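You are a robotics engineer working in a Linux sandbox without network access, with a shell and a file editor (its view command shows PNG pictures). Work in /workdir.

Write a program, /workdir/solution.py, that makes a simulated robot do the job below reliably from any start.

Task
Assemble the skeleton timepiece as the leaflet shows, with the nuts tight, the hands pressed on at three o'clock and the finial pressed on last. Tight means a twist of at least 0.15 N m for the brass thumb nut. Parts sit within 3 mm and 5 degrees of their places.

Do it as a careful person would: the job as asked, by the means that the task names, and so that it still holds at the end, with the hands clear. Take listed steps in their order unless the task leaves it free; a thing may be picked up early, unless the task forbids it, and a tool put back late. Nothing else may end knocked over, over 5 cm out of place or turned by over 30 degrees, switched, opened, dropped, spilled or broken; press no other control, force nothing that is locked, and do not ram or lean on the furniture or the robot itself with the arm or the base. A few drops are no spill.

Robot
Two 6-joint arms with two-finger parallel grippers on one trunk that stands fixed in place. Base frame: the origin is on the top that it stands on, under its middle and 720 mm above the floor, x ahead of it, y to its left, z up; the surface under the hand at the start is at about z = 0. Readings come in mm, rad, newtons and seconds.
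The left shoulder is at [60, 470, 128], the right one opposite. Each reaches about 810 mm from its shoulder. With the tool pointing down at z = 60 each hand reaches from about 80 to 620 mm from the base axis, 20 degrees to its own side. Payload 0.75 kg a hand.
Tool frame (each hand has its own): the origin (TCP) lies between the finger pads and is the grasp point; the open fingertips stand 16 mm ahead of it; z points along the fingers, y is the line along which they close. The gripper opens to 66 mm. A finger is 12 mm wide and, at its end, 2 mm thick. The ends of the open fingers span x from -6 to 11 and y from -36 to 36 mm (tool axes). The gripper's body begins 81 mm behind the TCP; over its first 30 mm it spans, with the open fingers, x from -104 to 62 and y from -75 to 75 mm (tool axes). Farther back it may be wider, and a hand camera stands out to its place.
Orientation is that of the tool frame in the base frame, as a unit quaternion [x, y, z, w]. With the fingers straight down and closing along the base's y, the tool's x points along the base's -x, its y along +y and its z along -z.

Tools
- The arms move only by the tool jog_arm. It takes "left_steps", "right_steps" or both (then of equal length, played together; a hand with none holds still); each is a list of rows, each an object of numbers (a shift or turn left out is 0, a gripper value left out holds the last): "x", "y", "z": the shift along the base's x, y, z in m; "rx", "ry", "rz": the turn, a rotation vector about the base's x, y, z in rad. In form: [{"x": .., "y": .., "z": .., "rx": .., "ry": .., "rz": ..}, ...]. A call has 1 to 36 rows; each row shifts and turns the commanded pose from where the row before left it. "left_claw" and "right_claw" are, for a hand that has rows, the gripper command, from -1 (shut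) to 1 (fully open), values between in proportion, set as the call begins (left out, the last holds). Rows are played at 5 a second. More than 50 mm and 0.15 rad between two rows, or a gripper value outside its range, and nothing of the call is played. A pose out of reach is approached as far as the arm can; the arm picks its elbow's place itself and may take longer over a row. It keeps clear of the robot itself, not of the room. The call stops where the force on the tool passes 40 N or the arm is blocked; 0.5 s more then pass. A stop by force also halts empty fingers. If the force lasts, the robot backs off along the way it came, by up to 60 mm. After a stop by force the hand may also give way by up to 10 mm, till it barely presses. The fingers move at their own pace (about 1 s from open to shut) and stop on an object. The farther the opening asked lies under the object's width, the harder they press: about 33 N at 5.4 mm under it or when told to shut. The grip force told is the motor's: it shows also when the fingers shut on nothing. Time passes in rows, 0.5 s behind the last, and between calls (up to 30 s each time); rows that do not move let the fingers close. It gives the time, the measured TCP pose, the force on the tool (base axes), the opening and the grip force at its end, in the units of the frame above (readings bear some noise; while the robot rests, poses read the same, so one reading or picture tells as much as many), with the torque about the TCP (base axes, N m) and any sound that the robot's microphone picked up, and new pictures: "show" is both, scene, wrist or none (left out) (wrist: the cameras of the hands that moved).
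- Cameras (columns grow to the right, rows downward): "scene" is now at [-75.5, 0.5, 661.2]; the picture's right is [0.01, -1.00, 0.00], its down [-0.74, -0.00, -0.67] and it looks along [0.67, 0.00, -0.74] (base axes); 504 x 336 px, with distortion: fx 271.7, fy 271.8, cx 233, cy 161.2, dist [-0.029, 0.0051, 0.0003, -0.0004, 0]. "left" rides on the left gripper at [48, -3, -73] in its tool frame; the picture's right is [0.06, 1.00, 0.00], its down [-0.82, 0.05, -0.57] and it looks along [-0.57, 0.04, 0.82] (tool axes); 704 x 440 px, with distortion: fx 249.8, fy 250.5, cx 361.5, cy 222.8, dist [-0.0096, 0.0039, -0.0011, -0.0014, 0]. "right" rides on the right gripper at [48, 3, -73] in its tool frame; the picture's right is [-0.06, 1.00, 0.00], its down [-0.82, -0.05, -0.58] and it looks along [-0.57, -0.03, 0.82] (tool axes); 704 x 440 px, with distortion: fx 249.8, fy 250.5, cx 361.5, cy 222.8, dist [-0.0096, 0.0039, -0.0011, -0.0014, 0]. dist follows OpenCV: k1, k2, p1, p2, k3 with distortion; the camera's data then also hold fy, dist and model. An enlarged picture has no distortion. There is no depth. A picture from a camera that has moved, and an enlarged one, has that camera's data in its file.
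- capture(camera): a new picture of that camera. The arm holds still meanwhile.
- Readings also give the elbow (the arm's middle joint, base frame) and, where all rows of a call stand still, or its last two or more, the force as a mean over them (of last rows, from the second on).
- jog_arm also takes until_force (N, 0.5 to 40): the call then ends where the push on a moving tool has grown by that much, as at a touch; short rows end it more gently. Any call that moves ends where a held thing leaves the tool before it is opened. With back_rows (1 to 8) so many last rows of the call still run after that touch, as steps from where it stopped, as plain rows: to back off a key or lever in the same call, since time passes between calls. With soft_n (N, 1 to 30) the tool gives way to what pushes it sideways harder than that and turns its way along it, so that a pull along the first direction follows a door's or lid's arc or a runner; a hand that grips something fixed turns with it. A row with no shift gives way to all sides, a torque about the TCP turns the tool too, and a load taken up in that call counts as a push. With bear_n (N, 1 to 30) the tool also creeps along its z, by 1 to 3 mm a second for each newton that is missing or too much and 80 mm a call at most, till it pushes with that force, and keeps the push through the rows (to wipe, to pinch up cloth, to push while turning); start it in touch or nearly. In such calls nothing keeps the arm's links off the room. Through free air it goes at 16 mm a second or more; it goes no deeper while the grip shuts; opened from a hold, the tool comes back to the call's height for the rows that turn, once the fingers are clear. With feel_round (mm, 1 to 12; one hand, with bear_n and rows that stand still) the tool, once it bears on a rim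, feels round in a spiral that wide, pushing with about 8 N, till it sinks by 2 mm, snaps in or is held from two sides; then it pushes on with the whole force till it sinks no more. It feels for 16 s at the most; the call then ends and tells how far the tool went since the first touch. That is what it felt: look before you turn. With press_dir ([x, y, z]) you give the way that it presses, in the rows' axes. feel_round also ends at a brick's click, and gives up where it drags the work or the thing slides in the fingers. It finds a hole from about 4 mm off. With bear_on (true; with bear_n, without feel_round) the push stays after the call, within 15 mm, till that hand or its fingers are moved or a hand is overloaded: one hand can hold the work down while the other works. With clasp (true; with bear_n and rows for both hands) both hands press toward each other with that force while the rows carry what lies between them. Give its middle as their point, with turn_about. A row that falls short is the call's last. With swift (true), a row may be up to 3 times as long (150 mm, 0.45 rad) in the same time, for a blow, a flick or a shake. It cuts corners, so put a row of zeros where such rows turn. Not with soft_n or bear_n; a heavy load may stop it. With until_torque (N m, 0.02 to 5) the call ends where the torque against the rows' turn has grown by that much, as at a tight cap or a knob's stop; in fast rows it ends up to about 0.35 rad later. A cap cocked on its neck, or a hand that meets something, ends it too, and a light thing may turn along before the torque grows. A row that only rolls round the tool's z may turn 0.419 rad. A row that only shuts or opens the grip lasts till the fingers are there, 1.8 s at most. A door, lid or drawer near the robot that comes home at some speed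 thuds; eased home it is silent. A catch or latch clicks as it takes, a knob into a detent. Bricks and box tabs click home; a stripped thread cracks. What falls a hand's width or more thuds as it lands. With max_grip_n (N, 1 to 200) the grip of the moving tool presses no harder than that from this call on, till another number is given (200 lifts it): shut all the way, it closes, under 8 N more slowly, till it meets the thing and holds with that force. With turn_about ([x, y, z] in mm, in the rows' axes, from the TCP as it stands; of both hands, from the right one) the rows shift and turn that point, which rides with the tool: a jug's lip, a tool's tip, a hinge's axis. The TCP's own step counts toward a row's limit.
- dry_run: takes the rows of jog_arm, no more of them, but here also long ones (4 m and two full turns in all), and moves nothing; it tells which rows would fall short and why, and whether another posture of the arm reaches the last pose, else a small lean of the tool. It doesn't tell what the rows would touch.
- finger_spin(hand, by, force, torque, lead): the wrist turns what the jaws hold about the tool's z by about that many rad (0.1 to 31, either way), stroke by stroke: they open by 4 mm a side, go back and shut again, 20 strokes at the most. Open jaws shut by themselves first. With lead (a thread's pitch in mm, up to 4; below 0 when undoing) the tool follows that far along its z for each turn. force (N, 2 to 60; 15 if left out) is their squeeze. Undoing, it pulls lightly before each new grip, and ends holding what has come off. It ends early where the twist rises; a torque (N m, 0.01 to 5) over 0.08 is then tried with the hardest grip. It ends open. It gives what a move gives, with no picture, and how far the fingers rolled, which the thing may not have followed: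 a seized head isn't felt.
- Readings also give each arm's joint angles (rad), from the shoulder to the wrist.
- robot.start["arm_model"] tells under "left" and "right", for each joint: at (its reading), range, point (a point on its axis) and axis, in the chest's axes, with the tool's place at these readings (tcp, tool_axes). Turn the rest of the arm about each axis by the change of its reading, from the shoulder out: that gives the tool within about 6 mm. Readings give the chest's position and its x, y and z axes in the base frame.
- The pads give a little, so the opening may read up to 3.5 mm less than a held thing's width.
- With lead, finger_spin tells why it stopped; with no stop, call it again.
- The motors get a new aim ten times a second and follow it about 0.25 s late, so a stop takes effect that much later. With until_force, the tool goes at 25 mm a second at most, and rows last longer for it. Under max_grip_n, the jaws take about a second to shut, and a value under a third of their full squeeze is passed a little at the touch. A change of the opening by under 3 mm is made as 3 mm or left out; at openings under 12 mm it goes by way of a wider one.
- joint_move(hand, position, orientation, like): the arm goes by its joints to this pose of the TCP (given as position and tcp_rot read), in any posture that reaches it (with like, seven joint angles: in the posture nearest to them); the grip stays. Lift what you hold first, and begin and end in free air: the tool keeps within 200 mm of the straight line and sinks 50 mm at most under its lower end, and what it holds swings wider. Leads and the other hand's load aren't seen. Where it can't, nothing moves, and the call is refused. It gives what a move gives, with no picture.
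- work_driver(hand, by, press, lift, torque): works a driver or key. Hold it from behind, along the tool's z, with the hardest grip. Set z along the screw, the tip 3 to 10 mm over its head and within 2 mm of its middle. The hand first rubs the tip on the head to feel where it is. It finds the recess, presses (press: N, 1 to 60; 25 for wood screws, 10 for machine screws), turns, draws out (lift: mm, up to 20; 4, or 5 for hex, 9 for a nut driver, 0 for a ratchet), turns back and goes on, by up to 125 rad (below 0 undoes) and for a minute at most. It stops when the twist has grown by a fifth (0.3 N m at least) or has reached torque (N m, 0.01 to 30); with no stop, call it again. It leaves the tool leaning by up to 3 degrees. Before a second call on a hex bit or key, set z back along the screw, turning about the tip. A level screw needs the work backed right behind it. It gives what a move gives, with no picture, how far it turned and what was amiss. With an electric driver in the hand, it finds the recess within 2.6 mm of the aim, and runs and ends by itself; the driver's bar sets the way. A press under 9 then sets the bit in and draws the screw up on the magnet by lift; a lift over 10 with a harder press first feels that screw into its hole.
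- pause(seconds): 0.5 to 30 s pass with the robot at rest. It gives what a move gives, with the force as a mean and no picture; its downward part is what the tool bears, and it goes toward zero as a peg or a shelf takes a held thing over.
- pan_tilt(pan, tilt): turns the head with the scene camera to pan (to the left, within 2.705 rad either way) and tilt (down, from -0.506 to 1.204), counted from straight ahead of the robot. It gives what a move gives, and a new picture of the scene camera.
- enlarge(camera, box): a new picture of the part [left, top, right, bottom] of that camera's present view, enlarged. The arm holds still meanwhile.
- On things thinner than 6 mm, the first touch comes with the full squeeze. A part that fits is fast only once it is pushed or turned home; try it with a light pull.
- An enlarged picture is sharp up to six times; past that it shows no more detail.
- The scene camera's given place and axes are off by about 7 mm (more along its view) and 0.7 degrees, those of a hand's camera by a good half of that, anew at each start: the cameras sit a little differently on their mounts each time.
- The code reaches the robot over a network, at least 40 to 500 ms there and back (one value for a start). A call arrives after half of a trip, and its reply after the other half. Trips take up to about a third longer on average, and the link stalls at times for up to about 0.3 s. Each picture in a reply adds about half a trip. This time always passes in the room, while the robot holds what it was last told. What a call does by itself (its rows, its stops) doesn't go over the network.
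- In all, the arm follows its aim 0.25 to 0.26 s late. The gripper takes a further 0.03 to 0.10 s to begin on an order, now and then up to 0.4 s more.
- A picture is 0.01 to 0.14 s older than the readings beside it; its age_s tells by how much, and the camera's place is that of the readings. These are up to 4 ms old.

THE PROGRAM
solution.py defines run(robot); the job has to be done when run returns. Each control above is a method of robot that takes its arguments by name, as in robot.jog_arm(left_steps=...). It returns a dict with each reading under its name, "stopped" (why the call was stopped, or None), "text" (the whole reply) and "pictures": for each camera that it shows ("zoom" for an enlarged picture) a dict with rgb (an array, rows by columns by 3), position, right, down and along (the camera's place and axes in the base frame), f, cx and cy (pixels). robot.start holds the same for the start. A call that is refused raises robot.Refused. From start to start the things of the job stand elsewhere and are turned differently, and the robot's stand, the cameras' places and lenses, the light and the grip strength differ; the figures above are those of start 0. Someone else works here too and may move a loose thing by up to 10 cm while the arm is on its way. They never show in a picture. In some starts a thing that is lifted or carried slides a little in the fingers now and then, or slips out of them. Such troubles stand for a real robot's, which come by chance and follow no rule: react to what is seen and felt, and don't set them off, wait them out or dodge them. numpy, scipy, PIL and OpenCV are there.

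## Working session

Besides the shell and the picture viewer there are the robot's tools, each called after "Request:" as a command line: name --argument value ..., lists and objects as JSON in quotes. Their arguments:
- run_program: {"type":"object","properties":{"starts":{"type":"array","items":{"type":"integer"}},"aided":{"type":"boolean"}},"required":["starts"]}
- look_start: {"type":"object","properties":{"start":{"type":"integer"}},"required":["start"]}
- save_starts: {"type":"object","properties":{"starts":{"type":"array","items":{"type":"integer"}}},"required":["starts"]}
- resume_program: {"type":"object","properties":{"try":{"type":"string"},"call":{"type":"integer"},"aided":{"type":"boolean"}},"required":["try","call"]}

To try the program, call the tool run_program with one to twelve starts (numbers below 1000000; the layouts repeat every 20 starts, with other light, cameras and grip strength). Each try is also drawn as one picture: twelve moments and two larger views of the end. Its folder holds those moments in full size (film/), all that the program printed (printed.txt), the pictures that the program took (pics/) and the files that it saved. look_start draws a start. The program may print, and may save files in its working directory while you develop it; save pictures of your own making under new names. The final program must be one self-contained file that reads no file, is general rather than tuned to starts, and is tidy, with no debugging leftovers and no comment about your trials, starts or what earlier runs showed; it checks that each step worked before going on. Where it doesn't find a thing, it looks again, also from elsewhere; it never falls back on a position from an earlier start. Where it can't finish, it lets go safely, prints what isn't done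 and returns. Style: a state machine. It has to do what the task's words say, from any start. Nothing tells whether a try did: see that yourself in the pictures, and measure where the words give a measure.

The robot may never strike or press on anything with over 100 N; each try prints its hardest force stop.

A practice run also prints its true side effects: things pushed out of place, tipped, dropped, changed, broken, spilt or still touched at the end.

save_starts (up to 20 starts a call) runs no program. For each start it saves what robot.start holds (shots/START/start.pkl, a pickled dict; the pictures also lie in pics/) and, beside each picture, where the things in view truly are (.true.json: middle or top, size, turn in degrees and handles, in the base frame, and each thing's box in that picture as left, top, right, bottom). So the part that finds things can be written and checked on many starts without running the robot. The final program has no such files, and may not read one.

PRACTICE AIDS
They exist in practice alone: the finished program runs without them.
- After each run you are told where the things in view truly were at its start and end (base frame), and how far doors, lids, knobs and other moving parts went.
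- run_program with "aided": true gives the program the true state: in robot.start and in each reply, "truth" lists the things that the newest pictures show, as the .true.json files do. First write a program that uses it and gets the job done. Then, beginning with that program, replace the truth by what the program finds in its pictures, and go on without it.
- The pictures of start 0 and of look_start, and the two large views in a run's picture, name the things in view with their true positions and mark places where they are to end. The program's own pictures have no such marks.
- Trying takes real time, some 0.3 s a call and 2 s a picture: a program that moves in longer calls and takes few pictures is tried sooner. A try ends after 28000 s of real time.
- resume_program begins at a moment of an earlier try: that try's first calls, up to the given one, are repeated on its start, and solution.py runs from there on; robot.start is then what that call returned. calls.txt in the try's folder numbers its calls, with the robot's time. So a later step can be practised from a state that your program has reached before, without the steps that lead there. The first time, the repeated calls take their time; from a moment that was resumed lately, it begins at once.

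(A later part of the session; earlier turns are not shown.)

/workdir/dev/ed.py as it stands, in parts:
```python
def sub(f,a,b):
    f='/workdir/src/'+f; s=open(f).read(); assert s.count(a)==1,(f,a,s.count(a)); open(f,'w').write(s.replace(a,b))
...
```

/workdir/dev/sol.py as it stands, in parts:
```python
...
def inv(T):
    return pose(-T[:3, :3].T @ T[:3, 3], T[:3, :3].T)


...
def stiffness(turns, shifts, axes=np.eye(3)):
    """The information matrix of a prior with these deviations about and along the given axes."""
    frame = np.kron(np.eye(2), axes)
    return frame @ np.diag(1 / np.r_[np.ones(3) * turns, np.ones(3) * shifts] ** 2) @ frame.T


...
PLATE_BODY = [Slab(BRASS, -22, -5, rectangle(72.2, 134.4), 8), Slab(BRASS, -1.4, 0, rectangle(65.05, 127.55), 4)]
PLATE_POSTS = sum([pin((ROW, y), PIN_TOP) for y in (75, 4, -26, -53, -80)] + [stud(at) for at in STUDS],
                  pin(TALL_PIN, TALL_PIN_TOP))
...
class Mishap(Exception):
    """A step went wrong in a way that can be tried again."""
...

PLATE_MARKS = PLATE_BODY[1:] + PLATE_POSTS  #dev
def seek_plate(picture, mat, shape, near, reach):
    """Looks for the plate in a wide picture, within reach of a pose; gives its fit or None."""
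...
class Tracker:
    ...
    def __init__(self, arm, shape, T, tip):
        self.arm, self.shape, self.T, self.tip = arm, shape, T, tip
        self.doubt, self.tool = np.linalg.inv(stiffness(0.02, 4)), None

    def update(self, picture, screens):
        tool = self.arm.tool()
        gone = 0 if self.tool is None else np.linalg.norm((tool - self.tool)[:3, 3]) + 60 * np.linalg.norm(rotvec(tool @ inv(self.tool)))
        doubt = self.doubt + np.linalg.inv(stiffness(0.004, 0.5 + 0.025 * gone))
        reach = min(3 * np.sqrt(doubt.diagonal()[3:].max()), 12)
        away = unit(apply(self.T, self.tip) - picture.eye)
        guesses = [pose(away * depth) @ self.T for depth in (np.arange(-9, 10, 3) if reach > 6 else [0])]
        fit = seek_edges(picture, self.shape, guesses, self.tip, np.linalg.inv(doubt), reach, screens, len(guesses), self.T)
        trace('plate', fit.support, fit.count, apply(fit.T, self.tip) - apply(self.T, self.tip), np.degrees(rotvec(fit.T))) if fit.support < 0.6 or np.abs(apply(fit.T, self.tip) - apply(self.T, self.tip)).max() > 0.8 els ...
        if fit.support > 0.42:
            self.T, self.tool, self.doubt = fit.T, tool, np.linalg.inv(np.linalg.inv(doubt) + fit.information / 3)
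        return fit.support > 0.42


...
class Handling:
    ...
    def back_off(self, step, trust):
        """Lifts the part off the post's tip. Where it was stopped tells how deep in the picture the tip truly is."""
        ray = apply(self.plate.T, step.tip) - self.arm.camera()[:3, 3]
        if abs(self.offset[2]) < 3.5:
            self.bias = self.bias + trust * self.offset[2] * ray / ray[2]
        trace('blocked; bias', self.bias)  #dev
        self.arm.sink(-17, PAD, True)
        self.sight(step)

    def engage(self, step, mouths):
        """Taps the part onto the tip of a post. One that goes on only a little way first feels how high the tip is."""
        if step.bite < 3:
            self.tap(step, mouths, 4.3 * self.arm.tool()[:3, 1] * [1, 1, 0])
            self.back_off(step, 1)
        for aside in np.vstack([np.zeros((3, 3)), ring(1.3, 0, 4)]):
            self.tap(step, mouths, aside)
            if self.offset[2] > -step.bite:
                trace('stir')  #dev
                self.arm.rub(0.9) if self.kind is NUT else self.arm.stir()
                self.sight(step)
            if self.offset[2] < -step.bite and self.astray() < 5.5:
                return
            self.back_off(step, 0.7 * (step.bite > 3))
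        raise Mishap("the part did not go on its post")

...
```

```bash
cd /workdir; cat src/e_search.py src/h_scene.py; ls runs | tail -30; cat dev/t30.py dev/t40.py
```

```text
# ----------------------------------------------------------- finding things

def ramp(x, zero, one):
    return np.clip((x - zero) / (one - zero), 0, 1)


def grown(mask, radius):
    return cv2.distanceTransform((mask == 0).astype(np.uint8), cv2.DIST_L2, 5) <= radius


def bulky(mask, density):
    """The parts of a mask that are far larger than any part of the timepiece."""
    return grown(~grown(~mask, 38 * density), 40 * density) & mask


def mat_colour(picture):
    """The colour of the blue mat in a picture, or None if too little of it shows."""
    rgb = picture.rgb[::4, ::4].reshape(-1, 3).astype(float)
    blue = (rgb[:, 2] > 1.2 * rgb[:, 0]) & (rgb[:, 2] > 0.97 * rgb[:, 1]) & (rgb[:, 1] > 55)
    return np.median(rgb[blue], axis=0) if blue.mean() > 0.04 else None


class Plan:
    """A picture laid out on a level round a point, each cell rated as brass, steel, dark or ground.

    The ground is the table and the mat or, given the plate's pose, its sheet, which is of a deep, dull yellow.
    """

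    def __init__(self, picture, mat, centre, half, density, plate=None):
        self.picture, self.level, self.density = picture, centre[2], density
        self.floors = (TABLE, MAT) if plate is None else (PLATE_LEVEL, PLATE_LEVEL)
        self.origin = centre[:2] - half
        x, y = np.meshgrid(*[np.arange(low, high, 1 / density) for low, high in zip(self.origin, centre[:2] + half)])
        self.points = np.dstack([x, y, np.full(x.shape, self.level)]).astype(np.float32)
        uv = picture.project(self.points)
        self.seen = picture.shows(uv, 0)
        blur = max(0.5 * picture.f[0] / (picture.eye[2] - self.level) / density, 0.5)
        rgb = picture.sample(cv2.GaussianBlur(picture.rgb.astype(np.float32), (0, 0), blur), uv)
        r, g, b = np.moveaxis(np.log((rgb + 6) / np.float32(mat + 6)), 2, 0)
        glaring = ramp(rgb[..., :2].min(2), 225, 245) * ramp(rgb[..., :2].min(2) - rgb[..., 2], 30, 60)
        red, yellow = np.maximum(ramp(r - g, 0.06, 0.18), glaring), np.maximum(ramp(r - b, 0.78, 1.05), glaring)
        dark = ramp(r, -0.8, -1.15) * (1 - red * yellow)
        share = np.dstack([red * yellow, red * (1 - yellow) * (1 - dark), dark, (1 - red) * (1 - dark)])
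        if plate is not None:
            sheet = ~grown(~self.covered([Thing(SHEET, plate)], 0), 3 * density)
            bare = ramp(g - b - np.median((g - b)[sheet]), -0.4, -0.2) * ramp(g - np.median(g[sheet]), 0.45, 0.27)
            share += bare[..., None] * (np.float32([0, 0, 0, 1]) - share)
            self.seen &= sheet
        self.ground = share[..., GROUND] * self.seen
        self.blue = (self.ground > 0.7) & (b - g > -0.25)
        self.worth = (share - 0.4 * share[..., GROUND:] - np.float32([0.3, 0.1, 0.3, 0.35])) * self.seen[..., None]

    def cells(self, X):
        eye = self.picture.eye
        X = eye + (X - eye) * ((self.level - eye[2]) / np.minimum(X[:, 2:] - eye[2], -20))
        return (X[:, :2] - self.origin) * self.density

    def stamp(self, kind, T):
        """A painting of a part at pose T with ground round it, and the cell where its corner lies.

        The anchor's tube mirrors the mat when it stands upright, so it is left out then.
        """
        eye, border = apply(inv(T), self.picture.eye), int(np.ceil((1.5 + 0.08 * kind.radius) * self.density))
        cells = self.cells(apply(T, kind.corners))
        corner = np.floor(cells.min(0)).astype(int) - border
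        image = np.zeros(tuple((np.ceil(cells.max(0)).astype(int) - corner + border + 1)[::-1]) + (4,), np.float32)

        def outline(X):
            return cv2.convexHull(np.round((self.cells(apply(T, X)) - corner) * 8).astype(np.int32))

        painted = kind.painted[2:] if kind is ANCHOR and T[2, 2] > 0.9 else kind.painted
        for solid, corners in sorted(painted, key=lambda item: -abs(eye[2] - (item[0].z0 + item[0].z1) / 2)):
            outlines = [outline(corners)]
            if solid.bore:
                outlines.append(outline(ring(solid.bore, solid.z1 if eye[2] > solid.z0 else solid.z0, 16)))
            cv2.fillPoly(image, outlines, tuple(np.eye(4)[solid.colour]), shift=3)
            if 0 < solid.bore < 5:
                cv2.fillConvexPoly(image, outlines[1], (0, 0.3, 0.7, 0), shift=3)
        body = image.sum(2)
        image[..., GROUND] = cv2.dilate(body, np.ones((2 * border + 1,) * 2, np.uint8)) - body
        return image, corner

    def match(self, kind, T, reach):
        """Slides a part's painting by up to `reach` mm; gives the area that it explains (mm2) and its pose."""
        stamp, corner = self.stamp(kind, T)
        n = int(np.ceil(reach * self.density))
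        shift = np.float32([[1, 0, n - corner[0]], [0, 1, n - corner[1]]])
        window = cv2.warpAffine(self.worth, shift, (stamp.shape[1] + 2 * n, stamp.shape[0] + 2 * n), flags=cv2.INTER_NEAREST)
        _, best, _, place = cv2.minMaxLoc(cv2.matchTemplate(window, stamp, cv2.TM_CCORR))
        height = self.picture.eye[2]
        nearness = (height - apply(T, kind.centre)[2]) / (height - self.level)
        return best / self.density ** 2, pose(np.r_[(np.array(place) - n) / self.density * nearness, 0]) @ T

    def most(self, kind, T):
        """The area that a part's painting at pose T could explain at best."""
        return (self.stamp(kind, T)[0] @ [0.7, 0.9, 0.7, 0.25]).sum() / self.density ** 2

    def level_at(self, point):
        """The height of what lies round a point: the mat, the table, or something between."""
        near = (np.linalg.norm(self.points[..., :2] - point[:2], axis=2) < 32) & (self.ground > 0.7)
        return np.interp((self.blue[near].sum() + 1) / (near.sum() + 1), (0, 1), self.floors)

    def covered(self, things, margin=4):
        """The cells that these things cover in this view."""
        mask = np.zeros(self.seen.shape, np.uint8)
        for thing in things:
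            for corners in thing.kind.lumps:
                cv2.fillConvexPoly(mask, cv2.convexHull(np.round(self.cells(apply(thing.T, corners))).astype(np.int32)), 1)
        return grown(mask, margin * self.density)

    def strange(self):
        """How surely each cell shows something other than ground."""
        return (ramp(self.ground, 0.7, 0.3) * self.seen).astype(np.float32)

    def small(self):
        """The same, without bulky things and long straight ones."""
        strange, length = self.strange(), int(85 * self.density) | 1
        closed = cv2.morphologyEx(strange, cv2.MORPH_CLOSE, np.ones((3, 3), np.uint8))
        slight = ~bulky((closed > 0.5) | ~self.seen, self.density)
        straight = [cv2.morphologyEx(closed * slight, cv2.MORPH_OPEN, np.ones(shape, np.uint8)) for shape in ((1, length), (length, 1))]
        return np.maximum(strange - cv2.dilate(np.maximum(*straight), np.ones((3, 3), np.uint8)), 0) * slight

    def within(self, reach):
        return np.linalg.norm(self.points - self.picture.eye, axis=2) < reach

    def spots(self, things, reach):
        """Points near the middle of the view where something small and unknown stands out, and how much."""
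        small = self.small() * ~self.covered(things)
        fine, broad = (cv2.GaussianBlur(small, (0, 0), width * self.density) for width in (4, 12))
        merit = (fine + 0.5 * broad) * self.within(reach) * (fine > 0.3)
        while merit.max() > 0:
            best = np.unravel_index(merit.argmax(), merit.shape)
            yield self.points[best].astype(float), float(fine[best])
            cv2.circle(merit, (int(best[1]), int(best[0])), int(24 * self.density), 0, -1)


def postures(kind, tilts):
    """Rotations of a part, spread over these tilts."""
    spins = np.arange(0, 2 * np.pi, np.pi / 4 if np.sin(max(tilts)) > 0.01 else np.pi / 12) if kind.keyed and kind is not DIAL else [0]
    for tilt in tilts:
        if tilt <= np.pi / 2 + 0.01 or not kind.reversible:
            for way in np.linspace(0, 2 * np.pi, max(1, round((32 if len(tilts) == 1 else 16) * np.sin(tilt))), endpoint=False):
                for spin in spins:
                    yield rot(tilt * np.array([np.cos(way), np.sin(way), 0])) @ rot(EZ * spin)


def resting(kind, R, eye, point, level):
    """The pose of a part, turned by R, that touches a level and has its middle on the ray from the eye to a point."""
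    height = level - ((kind.corners - kind.centre) @ R[2]).min()
    middle = eye + (point - eye) * (height - eye[2]) / (point[2] - eye[2])
    return pose(middle - R @ kind.centre, R)


def best_matches(plan, kind, point, tilts, reach, count):
    """The poses in which a part, lying about a point, best explains the colours there, each after its merit."""
    level = plan.level_at(point)

    def attempt(R, near, reach):
        return plan.match(kind, resting(kind, R, plan.picture.eye, near, level), reach)

    matches = []
    for area, T in sorted((attempt(R, point, reach) for R in postures(kind, tilts)), key=lambda match: -match[0]):
        if len(matches) < count and all(angle(T[:3, 2], other[:3, 2]) > 0.6 for _, other in matches):
            matches.append((area, T))
    for step in (0.2, 0.1, 0.05) * (len(tilts) > 1):
        for i, (_, T) in enumerate(matches):
            turns = np.vstack([np.zeros(3), T[:3, :3].T[:2 + kind.keyed], -T[:3, :3].T[:2 + kind.keyed]]) * step
            matches[i] = max((attempt(rot(v) @ T[:3, :3], apply(T, kind.centre), 3) for v in turns), key=lambda match: match[0])
    return matches


def refine(picture, kind, T, screens=(), reach=2.5, tilt=0.08, depth=5, enough=0.0):
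    """Fits a part's edges, starting from a pose that may be some mm and degrees off."""
    middle, (x, y, z) = apply(T, kind.centre), T[:3, :3].T
    away = unit(middle - picture.eye)
    axes = [tilt * x, tilt * y] * (tilt > 0.03) + [0.09 * z] * (kind.keyed and kind is not DIAL)
    turns = [np.zeros(3)] + axes + [-v for v in axes]
    guesses = [moved(T, np.r_[v, d * away], middle) for v in turns for d in (-depth, 0, depth)]
    prior = stiffness([tilt + 0.005, tilt + 0.005, 0.1], 4, T[:3, :3])
    return seek_edges(picture, kind.solids, guesses, kind.centre, prior, reach, screens, enough=enough)


def turn_pointed(picture, kind, fit, screens):
    """A poor fit of a part with a pointer or arms is tried again all the way round its bore."""
    if kind not in POINTED or fit.support > 0.8 * kind.plainness:
        return fit
    prior, reach = stiffness([0.02, 0.02, 0.1], 1, fit.T[:3, :3]), 2 + 0.5 * picture.scale(fit.pivot)
    other = max((fit_edges([picture], kind.solids, fit.T @ turn(EZ * yaw), kind.centre, prior, (reach, 3, 2), screens)
                 for yaw in np.arange(0, 2 * np.pi, 0.1)), key=lambda other: (other.support - 0.3) * other.count)
    better = other.support > fit.support + 0.05 and other.support * other.count > 1.08 * fit.support * fit.count
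    return other if better else fit


def turn_dial(picture, kind, T):
    """A dial's pose turned so that its x points at the red numeral, if that shows. Other parts are left as they are."""
    if kind is not DIAL:
        return T
    X = np.stack([ring(r, DIAL.height, 720) for r in np.arange(14, 25.1, 0.5)])
    uv = picture.project(apply(T, X))
    rgb, seen = picture.sample(picture.rgb.astype(np.float32), uv) + 10, picture.shows(uv)
    red, light = np.log(rgb[..., 0] / rgb[..., 1]), rgb[..., 0] / np.median(rgb[..., 0])
    ink = ramp(red - np.median(red), 0.2, 0.45) * seen * (light > 0.45)
    toward = np.tensordot(ink, unit(X[..., :2]), 2)
    if np.linalg.norm(toward) < max(36, 0.7 * ink.sum()):
        return T
    strokes = cv2.morphologyEx(np.tile(light[-6:], 3), cv2.MORPH_BLACKHAT, np.ones((1, 15), np.uint8))[:, 720:1440]
    strokes = cv2.GaussianBlur(np.tile((strokes * seen[-6:]).mean(0), 3)[None].astype(np.float32), (0, 0), 1.5)[0, 720:1440]
    near = int(round(np.degrees(heading(toward)) * 2)) + np.arange(-14, 15)
    ticks = [60 * hour for hour in range(12) if hour % 3]
    return T @ turn(EZ * rad(near[strokes[(near[:, None] + ticks) % 720].sum(1).argmax()] / 2))


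class Guess:
    """A part that may lie in a picture, with how well its edges and its colours agree."""

    def __init__(self, plan, kind, T, screens, tilt):
        fit = refine(plan.picture, kind, T, screens, tilt=tilt)
        for wider in (0.25, 0.15) * (tilt > 0):
            if 0.4 < fit.support / kind.plainness < 0.8:
                fit = max(fit, refine(plan.picture, kind, fit.T, screens, tilt=wider), key=lambda fit: fit.support)
        self.kind, self.T = kind, turn_dial(plan.picture, kind, fit.T)
        area = plan.match(kind, fit.T, 1)[0]
        lowest, (low, high) = apply(fit.T, kind.corners)[:, 2].min(), plan.floors
        likeness = np.sqrt(ramp(area / plan.most(kind, fit.T) / kind.vividness, 0.4, 0.9))
        unmistakable = ramp(fit.support / kind.plainness, 0.6, 0.9) * (kind.radius > 26)
        plausible = max(likeness, unmistakable) * (low - 9 < lowest < high + 12)
        self.trust = fit.support / kind.plainness * plausible * (1 if tilt == 0 and fit.T[2, 2] > 0 else 0.85)
        self.merit = self.trust ** 6 * area
        if kind.radius < 20 or abs(fit.T[2, 2]) > 0.998:
            level = high if lowest + plan.level_at(fit.pivot) > low + high else low
            self.T = resting(kind, self.T[:3, :3], plan.picture.eye, fit.pivot, level)


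class Sighting:
    """A close picture of a point where a part may lie: on the bench or, given its pose, on the plate."""

    def __init__(self, picture, mat, point, plate=None):
        self.picture, self.mat, self.point, self.plate = picture, mat, point, plate

    def lay_out(self, others):
        """The picture's plan, and the other things that may hide some of it."""
        plan = Plan(self.picture, self.mat, self.point, 75, 1.25, self.plate)
        others = others if self.plate is None else [Thing(POSTS, self.plate)] + others[1:]
        others = [thing for thing in others if np.linalg.norm(thing.middle - self.point) < 70 + thing.kind.radius]
        plan.worth[plan.covered(others, 0)] *= 0.2
        return plan, [(thing.kind.solids, thing.T) for thing in others]

    def weigh(self, guess, others):
        """How far this picture bears out a guess made from another."""
        plan, screens = self.lay_out(others)
        return Guess(plan, guess.kind, refine(self.picture, guess.kind, guess.T, screens, 7, 0.06).T, screens, 0.05).trust

    def identify(self, kinds, others, tipped):
        """The best guess at which of these kinds of part it is, standing flat or (if `tipped`) lying anyhow."""
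        plan, screens = self.lay_out(others)
        matches = []
        for kind in kinds:
            reach = min(30, 10 + kind.radius)
            ways = [([0], 1, 0)] + [([np.pi], 1, 0)] * (kind is NUT or tipped and kind is not BELL and not kind.reversible)
            if kind is BELL:
                ways.append((rad([0, 20]), 1, 0.08))
            elif tipped:
                ways += [([0], 1, 0.25), (rad([90]), 1, 0.08), (rad(np.arange(20, 161, 20)), 3, 0.08)]
            for tilts, count, leeway in ways:
                for area, T in best_matches(plan, kind, self.point, tilts, reach, count):
                    likeness = area / plan.most(kind, T) / kind.vividness
                    if likeness > 0.5:
                        matches.append((min(likeness, 1.2) * np.sqrt(area), kind, T, leeway))
        matches.sort(key=lambda match: -match[0])
        guesses = [Guess(plan, kind, T, screens, leeway) for _, kind, T, leeway in matches[:12 if tipped else 7]]
        best = max(guesses, key=lambda guess: guess.merit, default=None)
        return best and max((guess for guess in guesses if guess.kind is best.kind), key=lambda guess: guess.trust)


def seek_bridge(picture, mat, near, reach, others):
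    """Looks for the bridge in a wide picture; gives its fit or None."""
    plan, T = Plan(picture, mat, near[:3, 3], reach + 140, 0.4), near
    plan.worth[plan.covered(others)] = 0
    for reach, turns in (reach, np.arange(-1.56, 1.57, 0.06)), (8, np.arange(-0.04, 0.05, 0.01)):
        area, T = max((plan.match(BRIDGE, T @ turn(EZ * a), reach) for a in turns), key=lambda match: match[0])
    if area < 2000:
        return None
    return fit_edges([picture], BRIDGE.solids, T, BRIDGE.centre, stiffness(0.02, 8), (5, 4, 3, 2, 2))


def turn_bridge(picture, T):
    """The bridge's pose, the way round in which a close picture shows its middle hole."""
    def hole(T):
        centres = np.array([[x, y, 0] for x in np.arange(-4, 4.1) for y in np.arange(-8, 8.1)]) + BRIDGE_MIDDLE.mouth
        inner, outer = (picture.sample(picture.tone, picture.project(apply(T, centres[:, None] + ring(r, BRIDGE.height, 12)))) for r in (2, 4.3))
        return np.sort(np.linalg.norm(inner - outer, axis=2), axis=1)[:, 3].max()

    return max(T, T @ turn(EZ * np.pi), key=hole)


# ------------------------------------------------------------------- scene

BENCH, BENCH_HALF, BENCH_DENSITY = np.array([400.0, 0, 12]), np.array([320, 560]), 0.7
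CARRY_HEIGHT, MAT_BEVEL = 150, 2.5


def bench_plan(picture, mat):
    return Plan(picture, mat, BENCH, BENCH_HALF, BENCH_DENSITY)


def signed_distance(mask):
    out, within = (cv2.distanceTransform(m.astype(np.uint8), cv2.DIST_L2, 5) for m in (~mask, mask))
    return np.minimum(out, 1000) / BENCH_DENSITY - np.minimum(within, 1000) / BENCH_DENSITY


class Scene:
    """What is known to be on the bench: the plate, the parts, the mat, and low or bulky clutter."""

    def __init__(self):
        self.plate = Thing(PLATE, pose([400, 0, PLATE_LEVEL]))
        self.parts, self.tried_grips = [], []
        self.maps, self.mat_back = None, 525

    def things(self, without=None):
        return [thing for thing in [self.plate] + self.parts if thing is not without]

    def screens(self, point, reach, without=None):
        return [(thing.kind.solids, thing.T) for thing in self.things(without)
                if np.linalg.norm(thing.middle - point) < reach + thing.kind.radius]

    def assembly(self):
        """The shape of the plate with what is mounted on it."""
        return PLATE.solids + [Mounted(part.kind.solids, inv(self.plate.T) @ part.T) for part in self.parts if part.mounted]

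    def move_plate(self, T):
        shift = T @ inv(self.plate.T)
        for thing in [self.plate] + [part for part in self.parts if part.mounted]:
            thing.T = shift @ thing.T

    def accounts_for(self, picture, point):
        """Whether a known part is seen at a point."""
        return any(picture.covers(apply(part.T, part.kind.corners), point, 4) for part in self.parts)

    def map_clutter(self, views):
        """Marks what no view shows as ground and no known thing accounts for."""
        blue = ground = low = strange = False
        for picture, mat in views:
            plan = bench_plan(picture, mat)
            near, unknown = plan.within(430), ~plan.covered(self.things())
            blue, ground = blue | plan.blue & near, ground | (plan.ground > 0.7) & near
            low = low | (plan.small() > 0.5) & unknown & near
            strange = strange | (plan.strange() > 0.5) & unknown
        blue = cv2.morphologyEx(blue.astype(np.uint8), cv2.MORPH_OPEN, np.ones((15, 15), np.uint8))
        mat = cv2.fillConvexPoly(np.zeros_like(blue), cv2.boxPoints(cv2.minAreaRect(cv2.findNonZero(blue))).astype(np.int32), 1)
        covered = np.zeros_like(blue)
        cv2.fillConvexPoly(covered, cv2.convexHull(self.cells(apply(self.plate.T, PLATE.corners))), 1)
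        masks = mat > 0, low & ~ground, bulky(strange & ~ground & (covered == 0), BENCH_DENSITY)
        self.maps = np.dstack([signed_distance(mask) for mask in masks]) - [MAT_BEVEL, 0, 0]
        self.mat_back = plan.points[mat > 0][:, 0].max()

    def add(self, part):
        """Notes a part. What was taken for clutter in its place is the part itself."""
        self.parts.append(part)
        if self.maps is not None:
            footprint = np.zeros(self.maps.shape[:2], np.uint8)
            cv2.fillConvexPoly(footprint, cv2.convexHull(self.cells(apply(part.T, part.kind.corners))), 1)
            self.maps[..., 1] = signed_distance((self.maps[..., 1] < 0) & ~grown(footprint, 7 * BENCH_DENSITY))

    @staticmethod
    def cells(X):
        cells = (np.clip(X[..., :2] - BENCH[:2], -BENCH_HALF, BENCH_HALF - 3) + BENCH_HALF) * BENCH_DENSITY
        return np.round(cells).astype(np.int32)

    def aside(self, X):
        """How far points are, seen from above, from the mat, from low clutter and from bulky things."""
        if self.maps is None:
            return np.zeros(len(X)), np.full(len(X), 100.0), self.mat_back + 10 - X[:, 0]
        cells = self.cells(X)
        return self.maps[cells[:, 1], cells[:, 0]].T

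    def free_places(self, part):
        """The roomiest level place for a part in each of some stretches of the bench."""
        X = np.array([[x, y, 35.0] for x in range(190, 500, 10) for y in range(-300, 300, 10)])
        mat, low, bulk = self.aside(X)
        gaps = [thing.kind.distance(apply(inv(thing.T), X - EZ * 15)) for thing in self.things(part)]
        room = np.minimum.reduce(gaps + [low + 8, bulk - 20, np.abs(mat) + 14]) - min(part.kind.radius, 30)
        X[:, 2], merit = np.where(mat < 0, MAT, TABLE), np.minimum(room, 30) - 0.02 * np.abs(X[:, 0] - 300) - 5 * (mat > 0)
        stretches = [np.flatnonzero((X[:, 1] >= y) & (X[:, 1] < y + 120) & (room > 10)) for y in range(-300, 300, 120)]
        return [X[stretch[merit[stretch].argmax()]] for stretch in stretches if len(stretch)]

    def distances(self, X, without=None):
        """How far each point is from everything (up to 25 mm), and how far from bulky things if they stand upright.

        Bulky things rise behind the mat at least as steeply as the leaflet. Height over the mat
        or the table counts for more than other distances, as it is known better.
        """
        flat = X.reshape(-1, 3)
        z, (mat, low, bulk) = flat[:, 2], self.aside(flat)
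        d = np.minimum.reduce([2.4 * (z - TABLE), outside(mat, 2.4 * (z - MAT), -999, 0), outside(low, z, -99, 24),
                               np.maximum(bulk - 8, 0.57 * z - 0.82 * (flat[:, 0] - self.mat_back - 8))])
        for thing in self.things(without):
            corners = apply(thing.T, thing.kind.corners)
            near = np.flatnonzero(z < corners[:, 2].max() + 25)
            near = near[((flat[near, :2] > corners.min(0)[:2] - 25) & (flat[near, :2] < corners.max(0)[:2] + 25)).all(1)]
            d[near] = np.minimum(d[near], thing.kind.distance(apply(inv(thing.T), flat[near])))
        return np.stack([np.minimum(d, 25), outside(bulk - 8, z, -99, 93)]).reshape(2, *X.shape[:-1])


@lru_cache(64)
def hand_points(opening):
    """Points on the fingers and the gripper's body (tool frame), and the extra room that each needs."""
    points, room = [], []
    for back in (0, 3, 7, 12, 18, 25, 33, 42, 52, 62):
        for side in (-1, 1):
            a, b, c, d = finger_section(back, opening, side)
            rim = [a, b, c, d, (a + c) / 2, (b + d) / 2] + [(a + b) / 2, (c + d) / 2, (3 * b + d) / 4, (b + 3 * d) / 4] * (back > 20)
            points += rim
            room += [0.06 * back] * len(rim)
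    body = [(x, y, -81) for x in np.linspace(-104, 62, 10) for y in np.linspace(-75, 75, 9)]
    body += [(x, y, z) for z in (-100, -125) for x in (-104, 70) for y in np.linspace(-75, 75, 9)]
    body += [(x, y, -68) for x in (38, 62) for y in (-22, 0, 22)]
    return np.vstack([points, body]), np.r_[room, [9] * len(body)]


043_start24
043_start30
043_start32
043_start33
043_start36
043_start37
044_start34
044_start35
044_start38
044_start39
044_start44
044_start52
044_start53
044_start57
045_start44
045_start54
045_start55
045_start58
045_start59
045_start72
045_start73
045_start77
046_start105
046_start107
046_start108
046_start109
046_start111
046_start112
046_start117
046_start118
"""t30.py RUNNO starts...: offline plan of all steps from the first choose snapshot; prints costly ones"""
from lg import *
src=open('/workdir/solution.py').read(); G={}; exec(src,G); G['trace']=lambda *a:None
class R: start={}; Refused=Exception
def loadjob(run,c=None):
    c=c or int(open('/workdir/runs/%s/snaps.txt'%run).read().split()[0])
    job=G['_resume'](R,run,c); job.scene.tried_grips=[]; return job
def tilt(T): return round(np.degrees(angle(T[:3,2],EZ)))
def chain_for(job,P,st):
    chain=[]; S=job.scene; S.tried_grips=[]
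    for k in range(6):
        t=time.process_time()
        m=min((G['plan_move'](job.scout.arms,S,p,st,k) for p in P),key=lambda m:m.cost)
        chain.append('%s%d/%.0f'%(m.arm.side[0],round(np.degrees(m.hold.pitch)) if m.hold else 999,m.cost))
        if time.process_time()-t>6: chain[-1]+='{%.0fs}'%(time.process_time()-t)
        if m.final or not m.hold: break
        a=tilt(m.goal); rest=min(m.part.kind.ways_to_lay(),key=lambda w:abs(np.degrees(w[0])-a))[1]
        chain[-1]+='(t%d>%d>%d)'%(tilt(m.part.T),a,round(np.degrees(rest)))
        T=m.goal
        if abs(np.degrees(rest)-a)>1:
            ax=unit(cross(EZ,T[:3,2])); Rn=rot(ax*(rest-rad(a)))@T[:3,:3]; k_=m.part.kind
            lvl=apply(T,k_.core)[:,2].min(); mid=apply(T,k_.centre); mid[2]=lvl-((k_.core-k_.centre)@Rn[2]).min(); T=pose(mid-Rn@k_.centre,Rn)
        m.part.T=T; P=[m.part]
    return m,'>'.join(chain)
if __name__=='__main__':
  for s in sys.argv[2:]:
    run='%s_start%s'%(sys.argv[1],s); job=loadjob(run); sc=job.scout; S=job.scene; out=[]; t=time.time()
    for st in G['LEAFLET']:
        P=[p for p in S.parts if p.kind is st.kind and not p.mounted]
        if not P: out.append('MISSING '+st.kind.name); continue
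        m,c=chain_for(job,P,st)
        out.append(st.kind.name[:4]+':'+c)
        m.part.T,m.part.mounted=S.plate.T@st.seat,True
        if st.fixing=='SCREW':
            mv,sp=G['plan_strokes'](sc.arms,S,m.part,m.part.T); out[-1]+='[%s%d,%d]'%(mv.arm.side[0],np.degrees(mv.hold.pitch)+.5,len(sp))
    print(run,' '.join(out),'%.0fs'%(time.time()-t),flush=True)
"""first plate update of each tracker, with other priors"""
from t30 import *
import itertools
def cases(run):
    L=load(run); snaps=[l.split() for l in open('/workdir/runs/%s/snaps.txt'%run)]
    for c,name,*_ in snaps:
        if name not in('align','screw'): continue
        c=int(c); tag='sight' if name=='align' else 'see_seated'
        e=next((e for e in L if e['call']>c and e['tag']==tag),None)
        if e is None or not any(n=='plate' for n,_ in e.get('marks',[])): continue
        if any(int(s[0])>c and int(s[0])<e['call'] for s in snaps): continue
        job=loadjob(run,c); st=G['LEAFLET'][job.done]
        scr=[(job.handling.kind.solids,e['marks'][0][1] if name=='align' else job.scene.plate.T@st.seat)]
        yield e['call'],name,pic(e),job.scene.assembly(),job.scene.plate.T,st.tip,scr
def fit(p,shape,T,tip,scr,sz,depths,tl=0.02):
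    doubt=np.linalg.inv(stiffness([tl,tl,0.02],[4,4,sz]))+np.linalg.inv(stiffness(0.004,0.5))
    away=unit(apply(T,tip)-p.eye); guesses=[pose(away*d)@T for d in depths]
    f=G['seek_edges'](p,shape,guesses,tip,np.linalg.inv(doubt),12,scr,len(guesses),T)
    return f.support,apply(f.T,tip)-apply(T,tip),np.degrees(rotvec(f.T@inv(T)))
if __name__=='__main__':
  out=[]
  for run in sys.argv[1:]:
    for c,name,*a in cases(run):
        r=[fit(*a,4,np.arange(-9,10,3)),fit(*a,1.0,np.arange(-6,7,3)),fit(*a,0.9,np.arange(-6,7,3),0.004)]
        out.append((run,c,name,r))
        if any(abs(x[1][2]+0.8)>2.3 or x[0]<r[0][0]-0.08 for x in r): print(run,c,name,*['| %.2f %s %s'%(s,d.round(1),t.round(1)[:2]) for s,d,t in r],flush=True)
  for k in range(3): print(k,'z mean/sd',np.mean([o[3][k][1][2] for o in out]).round(2),np.std([o[3][k][1][2] for o in out]).round(2),'support',np.mean([o[3][k][0] for o in out]).round(3),len(out))
```

```bash
cd /workdir/dev; cat ed.py; cat > /tmp/e1.py <<'EOF'
from ed import *
sub('g_plate', "np.linalg.inv(stiffness(0.02, 4)), None", "np.linalg.inv(stiffness([0.006, 0.006, 0.02], [4, 4, 0.9])), None")
sub('g_plate', "np.arange(-9, 10, 3) if reach > 6", "np.arange(-6, 7, 3) if reach > 6")
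sub('g_plate', "PLATE_MARKS = PLATE_BODY[1:] + PLATE_POSTS  #dev\n", "")
sub('k_handle', "if abs(self.offset[2]) < 3.5:", "if abs(self.offset[2]) < 4.5:")
sub('k_handle', """* [1, 1, 0])
            self.back_off(step, 1)
""", """* [1, 1, 0])
            if abs(self.offset[2]) > 4.5:
                raise Mishap("the post's tip was not felt where it is seen")
            self.back_off(step, 1)
""")
EOF
PYTHONPATH=.:$PYTHONPATH python /tmp/e1.py; grep -n PLATE_MARKS *.py ../src/* | grep -v sol.py | head; grep -n "hour\|check" ../runs/046_start107/trace.txt | tail -20; cat ../runs/046_start107/snaps.txt | tail -20
```

```text
def sub(f,a,b):
    f='/workdir/src/'+f; s=open(f).read(); assert s.count(a)==1,(f,a,s.count(a)); open(f,'w').write(s.replace(a,b))
def between(f,a,b,new):
    f='/workdir/src/'+f; s=open(f).read(); i=s.index(a); j=s.index(b,i+1) if b else len(s); open(f,'w').write(s[:i]+new+s[j:])
b2.py:9:        for u in Outline(p,PLATE_MARKS if n=='plate' else B[n].solids,T,[(B[m].solids,U) for m,U in M if m!=n]).uv: cv2.circle(im,tuple(np.round(u*4).astype(int)),4,[(255,0,255),(0,255,0),(0,0,255)][k%3],-1,cv2.LINE_AA,2)
b3.py:24:print('marks'); test(PLATE_MARKS)
b5.py:15:        fs=[fit_edges([p],shape+mounted,P,step.tip,stiffness(0.01,2),(4,3,2,2),scr) for shape in (PLATE_MARKS,PLATE.solids)]
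t14.py:5:        p=pic(e); f=track_plate(p,P,reach=12); print(i,e['side'],'%.2f'%f.support,f.T[:3,3],np.degrees(rotvec(f.T)),np.degrees(e['errors'][:9]),e['errors'][9:]); ims.append(draw(p,[(PLATE_MARKS,f.T)],text=str(i)))
t20.py:20:    fit=seek_edges(p,DIAL.solids,guesses,DIAL.centre,stiffness([0.02, 0.02, 0.1], [1, 1, 3]), 1.5,[(PLATE_MARKS,P)],4)
t25.py:7:        f=fit_edges([p],HOUR.solids,T@turn(EZ*y),HOUR.centre,prior,(3,2,2),[(PLATE_MARKS,P)]); print('%.2f %.1f'%(f.support,np.degrees(rotvec(inv(goal)@f.T)[2])),end=' | ')
t6.py:4:    return fit_edges([p],PLATE_MARKS,T,np.zeros(3),stiffness(0.05,15),(6,4,3,2,2))
t6.py:16:            o=Outline(p,PLATE_MARKS,fit.T); off,wt,J=o.measure(2,fit.pivot); wt=wt*(np.abs(off)<1.2)
t8.py:9:        fit=fit_edges([p],PLATE_MARKS,f0.T,np.zeros(3),stiffness(0.05,15),(6,4,3,2,2))
t8.py:10:        ims.append(draw(p,[(PLATE_MARKS,fit.T)],text='%d %.2f %.2f'%(s,f0.support,fit.support)))
119:#343 check 0.79 [-0.6 0.6 0.6] [-0.6 -0. 1. ] []
139:#380 check 0.83 [0.8 0.4 -0.3] [-0. -0.5 -0. ] []
158:#412 check 0.85 [-0.6 -0.2 0.6] [-0. 0.3 -0. ] []
187:#462 check 0.85 [0.2 -0.1 -0. ] [0.8 -0.3 0. ] []
203:#498 check 1.24 [0.6 0.3 -0.7] [-0.1 -0.2 0. ] []
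229:#550 check 0.77 [0.6 0.8 -0.3] [-0.1 -2.1 -0.1] []
334:#706 check 1.00 [-0.6 -0.3 0.3] [0. -0.6 0. ] []
420:#838 check 1.03 [-1. 0.7 1.7] [-0. -0.3 -0. ] []
536:#1020 check 1.03 [-0.9 1. -1.1] [-0.2 -0.2 0. ] []
549:#1050 check 0.84 [-0.1 -1.3 -0.1] [-0. -0.5 0. ] []
550:#1051 == hour hand right relay cost 4.76 pitch 10 h 9.00 from [503.9 -181.6 15. ] 0 to [300. -10. 10.] 0
555:#1070 == hour hand left final cost 8.40 pitch 0 h 9.00 from [300. -10. 15.] 0 to [400.6 37.9 99. ] 0
570:#1097 check 0.69 [0.2 -0.4 9.5] [-0. -0.1 -0.6] []
572:#1100 check 0.71 [0.1 -0.5 6. ] [-0. -0.4 -0.1] []
578:#1108 check 0.75 [-0.3 -0.8 -2.1] [0.2 0.2 15.5] []
580:#1111 check 0.80 [0.4 1.6 -1.7] [-0.5 -0.1 14.3] []
597:#1145 check 0.93 [-0.2 -0. 0.6] [-0. -0.1 -0. ] []
600:#1150 check 0.89 [-0.7 -0.4 -1.1] [0.1 -0.1 -0.1] []
628:#1200 check 0.83 [-0.5 0. 0.9] [-0.2 -0. 0. ] []
629:#1206 !! not done: the hour hand is fast, but sits badly
593 screw 11
707 choose 12
719 align 12
746 screw 12
839 choose 13
851 align 13
874 screw 13
1021 choose 14
1031 align 14
1051 choose 15
1070 choose 15
1085 align 15
1094 press 15
1112 choose 16
1126 align 16
1142 press 16
1151 choose 17
1163 align 17
1190 press 17
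1201 choose 18Traceback (most recent call last):
  File "/tmp/e1.py", line 2, in <module>
    sub('g_plate', "np.linalg.inv(stiffness(0.02, 4)), None", "np.linalg.inv(stiffness([0.006, 0.006, 0.02], [4, 4, 0.9])), None")
    ~~~^^^^^^^^^^^^^^^^^^^^^^^^^^^^^^^^^^^^^^^^^^^^^^^^^^^^^^^^^^^^^^^^^^^^^^^^^^^^^^^^^^^^^^^^^^^^^^^^^^^^^^^^^^^^^^^^^^^^^^^^^^^
  File "/workdir/dev/ed.py", line 2, in sub
    f='/workdir/src/'+f; s=open(f).read(); assert s.count(a)==1,(f,a,s.count(a)); open(f,'w').write(s.replace(a,b))
                           ~~~~^^^
FileNotFoundError: [Errno 2] No such file or directory: '/workdir/src/g_plate'
```

```bash
cd /workdir; cat dev/tail.py | head -120; cat dev/s4.py
```

```text
# ======================================================= DEV TAIL (not part of the final program)
import pickle as _pk, sys as _sys, time as _time, traceback as _tb
np.set_printoptions(suppress=True, linewidth=170, precision=2)
_LOG, _CALLS = [], []
STOP, FRAGILE, _MINUTES = map(int, open('/workdir/dev/stop.txt').read().split())
_NAMES = {'hour hand': 'short hour pointer', 'minute hand': 'long minute pointer', 'finial': 'brass finial'}
Job._defaults = dict(faults=[], plate_in_doubt=False, done=0, mishaps=0, searches=0, regrips=0, relays=0)
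_state = dict(calls=0, truth=None, t=0, wall=_time.time())


class _Spy:
    def __init__(self, robot):
        self._r = robot; self.start = robot.start; self.Refused = robot.Refused

    def __getattr__(self, name):
        f = getattr(self._r, name)

        def call(**kw):
            if _time.time() - _state['wall'] > 60 * _MINUTES: raise TimeoutError('dev time limit')
            r = f(**kw); _state['calls'] += 1; _state['t'] = r.get('t', _state['t'])
            if r.get('truth'): _state['truth'] = r['truth']
            if r.get('stopped'): trace('!! stopped', name, r['stopped'][:150])
            _state['last'] = r
            if name not in ('enlarge', 'capture'): _CALLS.append((_state['calls'], name, {k: v for k, v in kw.items() if 'steps' not in k}, r.get('text', '')))
            odd = [l for l in r.get('text', '').splitlines() if any(w in l.lower() for w in ('sound', 'click', 'snap', 'thud', 'crack', 'heard'))]
            if odd: trace('sound', odd, {k: v for k, v in r.items() if 'sound' in k or 'heard' in k})
            return r
        return call


_picture = Arm.picture


def trace(*a):
    line = ' '.join(map(str, ['#%d' % _state['calls']] + ['%.2f' % v if isinstance(v, float) else np.round(v, 1) if isinstance(v, np.ndarray) else v for v in a]))
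    open('trace.txt', 'a').write(' '.join(line.split()).replace('[ ', '[') + '\n')


def print(*a):
    import builtins
    trace('!!', *a); builtins.print('#%d' % _state['calls'], *[str(v)[:400] for v in a])


def _tr(name, near=None):
    T = [t for t in _state['truth'] or [] if t['name'] == name and (near is None or np.hypot(*(np.array(t['centre']) - near)[:2]) < 25)]
    return [(t['centre'], t['yaw'], t['tilt']) for t in T]


def mark(*items):
    """Notes shapes to draw on the newest logged picture."""
    _LOG[-1].setdefault('marks', []).extend((k.name, T.copy()) for k, T in items)


def _flush():
    import os
    k = _state.setdefault('file', 0)
    with open('log%02d.pkl' % k, 'ab') as f: _pk.dump(_LOG, f)
    if os.path.getsize('log%02d.pkl' % k) > 30e6: _state['file'] += 1
    _LOG.clear()


def _logged(self, X=None, masked=True):
    p = _picture(self, X, masked); d = dict(list(_state['last']['pictures'].values())[0])
    d['rgb'] = cv2.imencode('.jpg', d['rgb'], [cv2.IMWRITE_JPEG_QUALITY, 97, cv2.IMWRITE_JPEG_SAMPLING_FACTOR, cv2.IMWRITE_JPEG_SAMPLING_FACTOR_444])[1]; _flush()
    _LOG.append(dict(tag=_sys._getframe(1).f_code.co_name, call=_state['calls'], side=self.side, data=d, camera=p.camera, wide=X is None, q=self.q.copy(), aim=self.aim.copy(),
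                     tool=self.tool(), opening=self.opening, mat=self.mat, mount=self.mount, errors=self.errors.copy(), blocked=cv2.imencode('.png', p.blocked)[1], truth=_state['last'].get('truth'), X=X))
    return p


Arm.picture = _logged
_run = run
_BYNAME = {k.name: k for k in KINDS + [BRIDGE, PLATE]}


def _dump(o):
    """Plain-data copy of the job (classes by name), so that it pickles whatever the module is called."""
    memo = {}
    def go(o):
        if id(o) in memo: return memo[id(o)]
        if isinstance(o, Enum): return ('__E', o.name)
        if isinstance(o, Kind): return ('__K', o.name)
        if isinstance(o, Step): return ('__S', LEAFLET.index(o))
        if isinstance(o, (list, tuple)): return type(o)(go(v) for v in o)
        if isinstance(o, dict): return {go(k): go(v) for k, v in o.items()}
        if type(o).__name__ in globals() and hasattr(o, '__dict__') and globals()[type(o).__name__] is type(o):
            d = memo[id(o)] = {'__class': type(o).__name__}
            d.update({k: go(v) for k, v in o.__dict__.items() if k not in ('robot', 'tone', 'slopes')})
            return d
        return o
    return go(o)


def _undump(o, robot):
    memo = {}
    def go(o):
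        if id(o) in memo: return memo[id(o)]
        if isinstance(o, tuple) and len(o) == 2 and isinstance(o[0], str) and o[0] == '__E': return State[o[1]]
        if isinstance(o, tuple) and len(o) == 2 and isinstance(o[0], str) and o[0] in ('__K', '__S'): return _BYNAME[o[1]] if o[0] == '__K' else LEAFLET[o[1]]
        if isinstance(o, (list, tuple)): return type(o)(go(v) for v in o)
        if isinstance(o, dict) and '__class' in o:
            x = memo[id(o)] = object.__new__(globals()[o['__class']])
            x.__dict__.update({k: go(v) for k, v in o.items() if k != '__class'})
            if isinstance(x, Arm): x.robot = robot
            if isinstance(x, Picture): x.slopes = {}
            return x
        if isinstance(o, dict): return {go(k): go(v) for k, v in o.items()}
        return o
    return go(o)


def _snap(job, tag=''):
    import gzip
    with gzip.open('snap_%d.pkl' % _state['calls'], 'wb', 1) as f: _pk.dump(_dump(job), f)


def _resume(robot, run, call):
    import gzip
    _state['calls'] = call
import sys,glob,re,collections
st=collections.defaultdict(lambda:[0,0,0,0])
for run in sys.argv[1:]:
  for f in sorted(glob.glob('/workdir/runs/%s_start*/trace.txt'%run)):
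    L=open(f).read().splitlines(); kind=None
    for i,l in enumerate(L):
        m=re.search(r'== (.*?) (left|right) (final|relay)',l)
        if m:
            kind=m.group(1)
            if m.group(3)=='final': st[kind][0]+=1
        if l.endswith(' stir') or l.endswith(' rub'):
            st[kind][1 if l.endswith('stir') else 3]+=1
            nxt=[x for x in L[i+1:i+6] if 'blocked' in x]
            if l.endswith('stir') and not (nxt and int(nxt[0].split()[0][1:])-int(l.split()[0][1:])<=2): st[kind][2]+=1
for k,v in st.items(): print(k,'inserts',v[0],'stirs',v[1],'stirs ok',v[2],'rubs',v[3])
```

```bash
cd /workdir/dev; sed -i "s/'g_plate'/'g_plate.py'/; s/'k_handle'/'k_handle.py'/" /tmp/e1.py; PYTHONPATH=.:$PYTHONPATH python /tmp/e1.py; sed -n 555,582p ../runs/046_start107/trace.txt; python v2.py 046_start107 1097 1111 3 520
```

```text
#1070 == hour hand left final cost 8.40 pitch 0 h 9.00 from [300. -10. 15.] 0 to [400.6 37.9 99. ] 0
#1074 find 0.81 [298.4 -10.9 7. ] [-1.6 -0.9 -3. ] 0.15
#1076 find 0.69 [298.8 -10.6 7.7] [0.4 0.3 0.7] 0.22
#1078 reach 10.00 0.60 [-0.2 0.6 2. ] -0.28
#1081 reach 0 0.60 [-0.6 1.4 0.9] -0.76
#1082 reach 0 0.60 [0. 0.3 0.7] 0.01
#1083 shut 10.60 12.40 [-0.9 -0.2 -0.8] [4. -7.7 1.3]
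#1085 held 0.71 pad [1.8 0.1 -0.2] turn [0. 0.9 0.1] opening 10.60
#1088 held 0.78 pad [-0.3 -0.1 0.9] turn [-0.1 -1. -0.3] opening 10.60
#1088 plate 0.87 233 [-0.1 -0.4 -0.9] [-0. -0.1 -0. ]
#1088 offset [-1.3 -0.7 23.2] tilt [-0.6 0.9 0.6] [12.4 -16. 4.3]
#1090 offset [-0.4 1.2 6.8] tilt [-0.1 -0.5 -0.1] [8.3 -11. 1.3]
#1092 offset [-0.1 0. 2.6] tilt [-0.2 -0.4 0.1] [-6.5 8.5 -2.5]
#1094 offset [-0.6 -0. -9.3] tilt [-0.7 0.4 -0.1] [3.9 -4.5 2.7]
#1096 offset [-0.5 -0.2 -17.6] tilt [0.2 -0.4 -0.3] [11.1 -13.9 2.9]
#1097 check 0.69 [0.2 -0.4 9.5] [-0. -0.1 -0.6] []
#1099 offset [-0.4 -0.1 -21.1] tilt [0.4 -0.6 -0. ] [9.6 -9.7 2.2]
#1100 check 0.71 [0.1 -0.5 6. ] [-0. -0.4 -0.1] []
#1102 held 0.69 pad [0.1 -0. -0.2] turn [0.2 0.1 -0. ] opening 10.60
#1102 offset [-0.7 -0.2 -25.4] tilt [0.5 -0.3 -0.1] [0.2 1.2 3.5]
#1103 push 0 sunk 2.56 load 6.22 [-4. 3.7 4.6] []
#1104 sound ['heard: snap'] {'heard': 'snap'}
#1104 push 1 sunk 3.75 load 8.27 [4.1 -5.8 10.4] []
#1108 check 0.75 [-0.3 -0.8 -2.1] [0.2 0.2 15.5] []
#1111 plate 0.72 134 [0.6 1.3 -0.1] [0.1 -0.5 -0.1]
#1111 check 0.80 [0.4 1.6 -1.7] [-0.5 -0.1 14.3] []
#1112 == minute hand right final cost 12.95 pitch -20 h 9.00 from [428.5 -225.5 15. ] 0 to [400.6 37.9 109. ] 0
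#1116 find 0.89 [426.9 -226.2 8. ] [-1.5 -0.7 -2. ] 0.43
```

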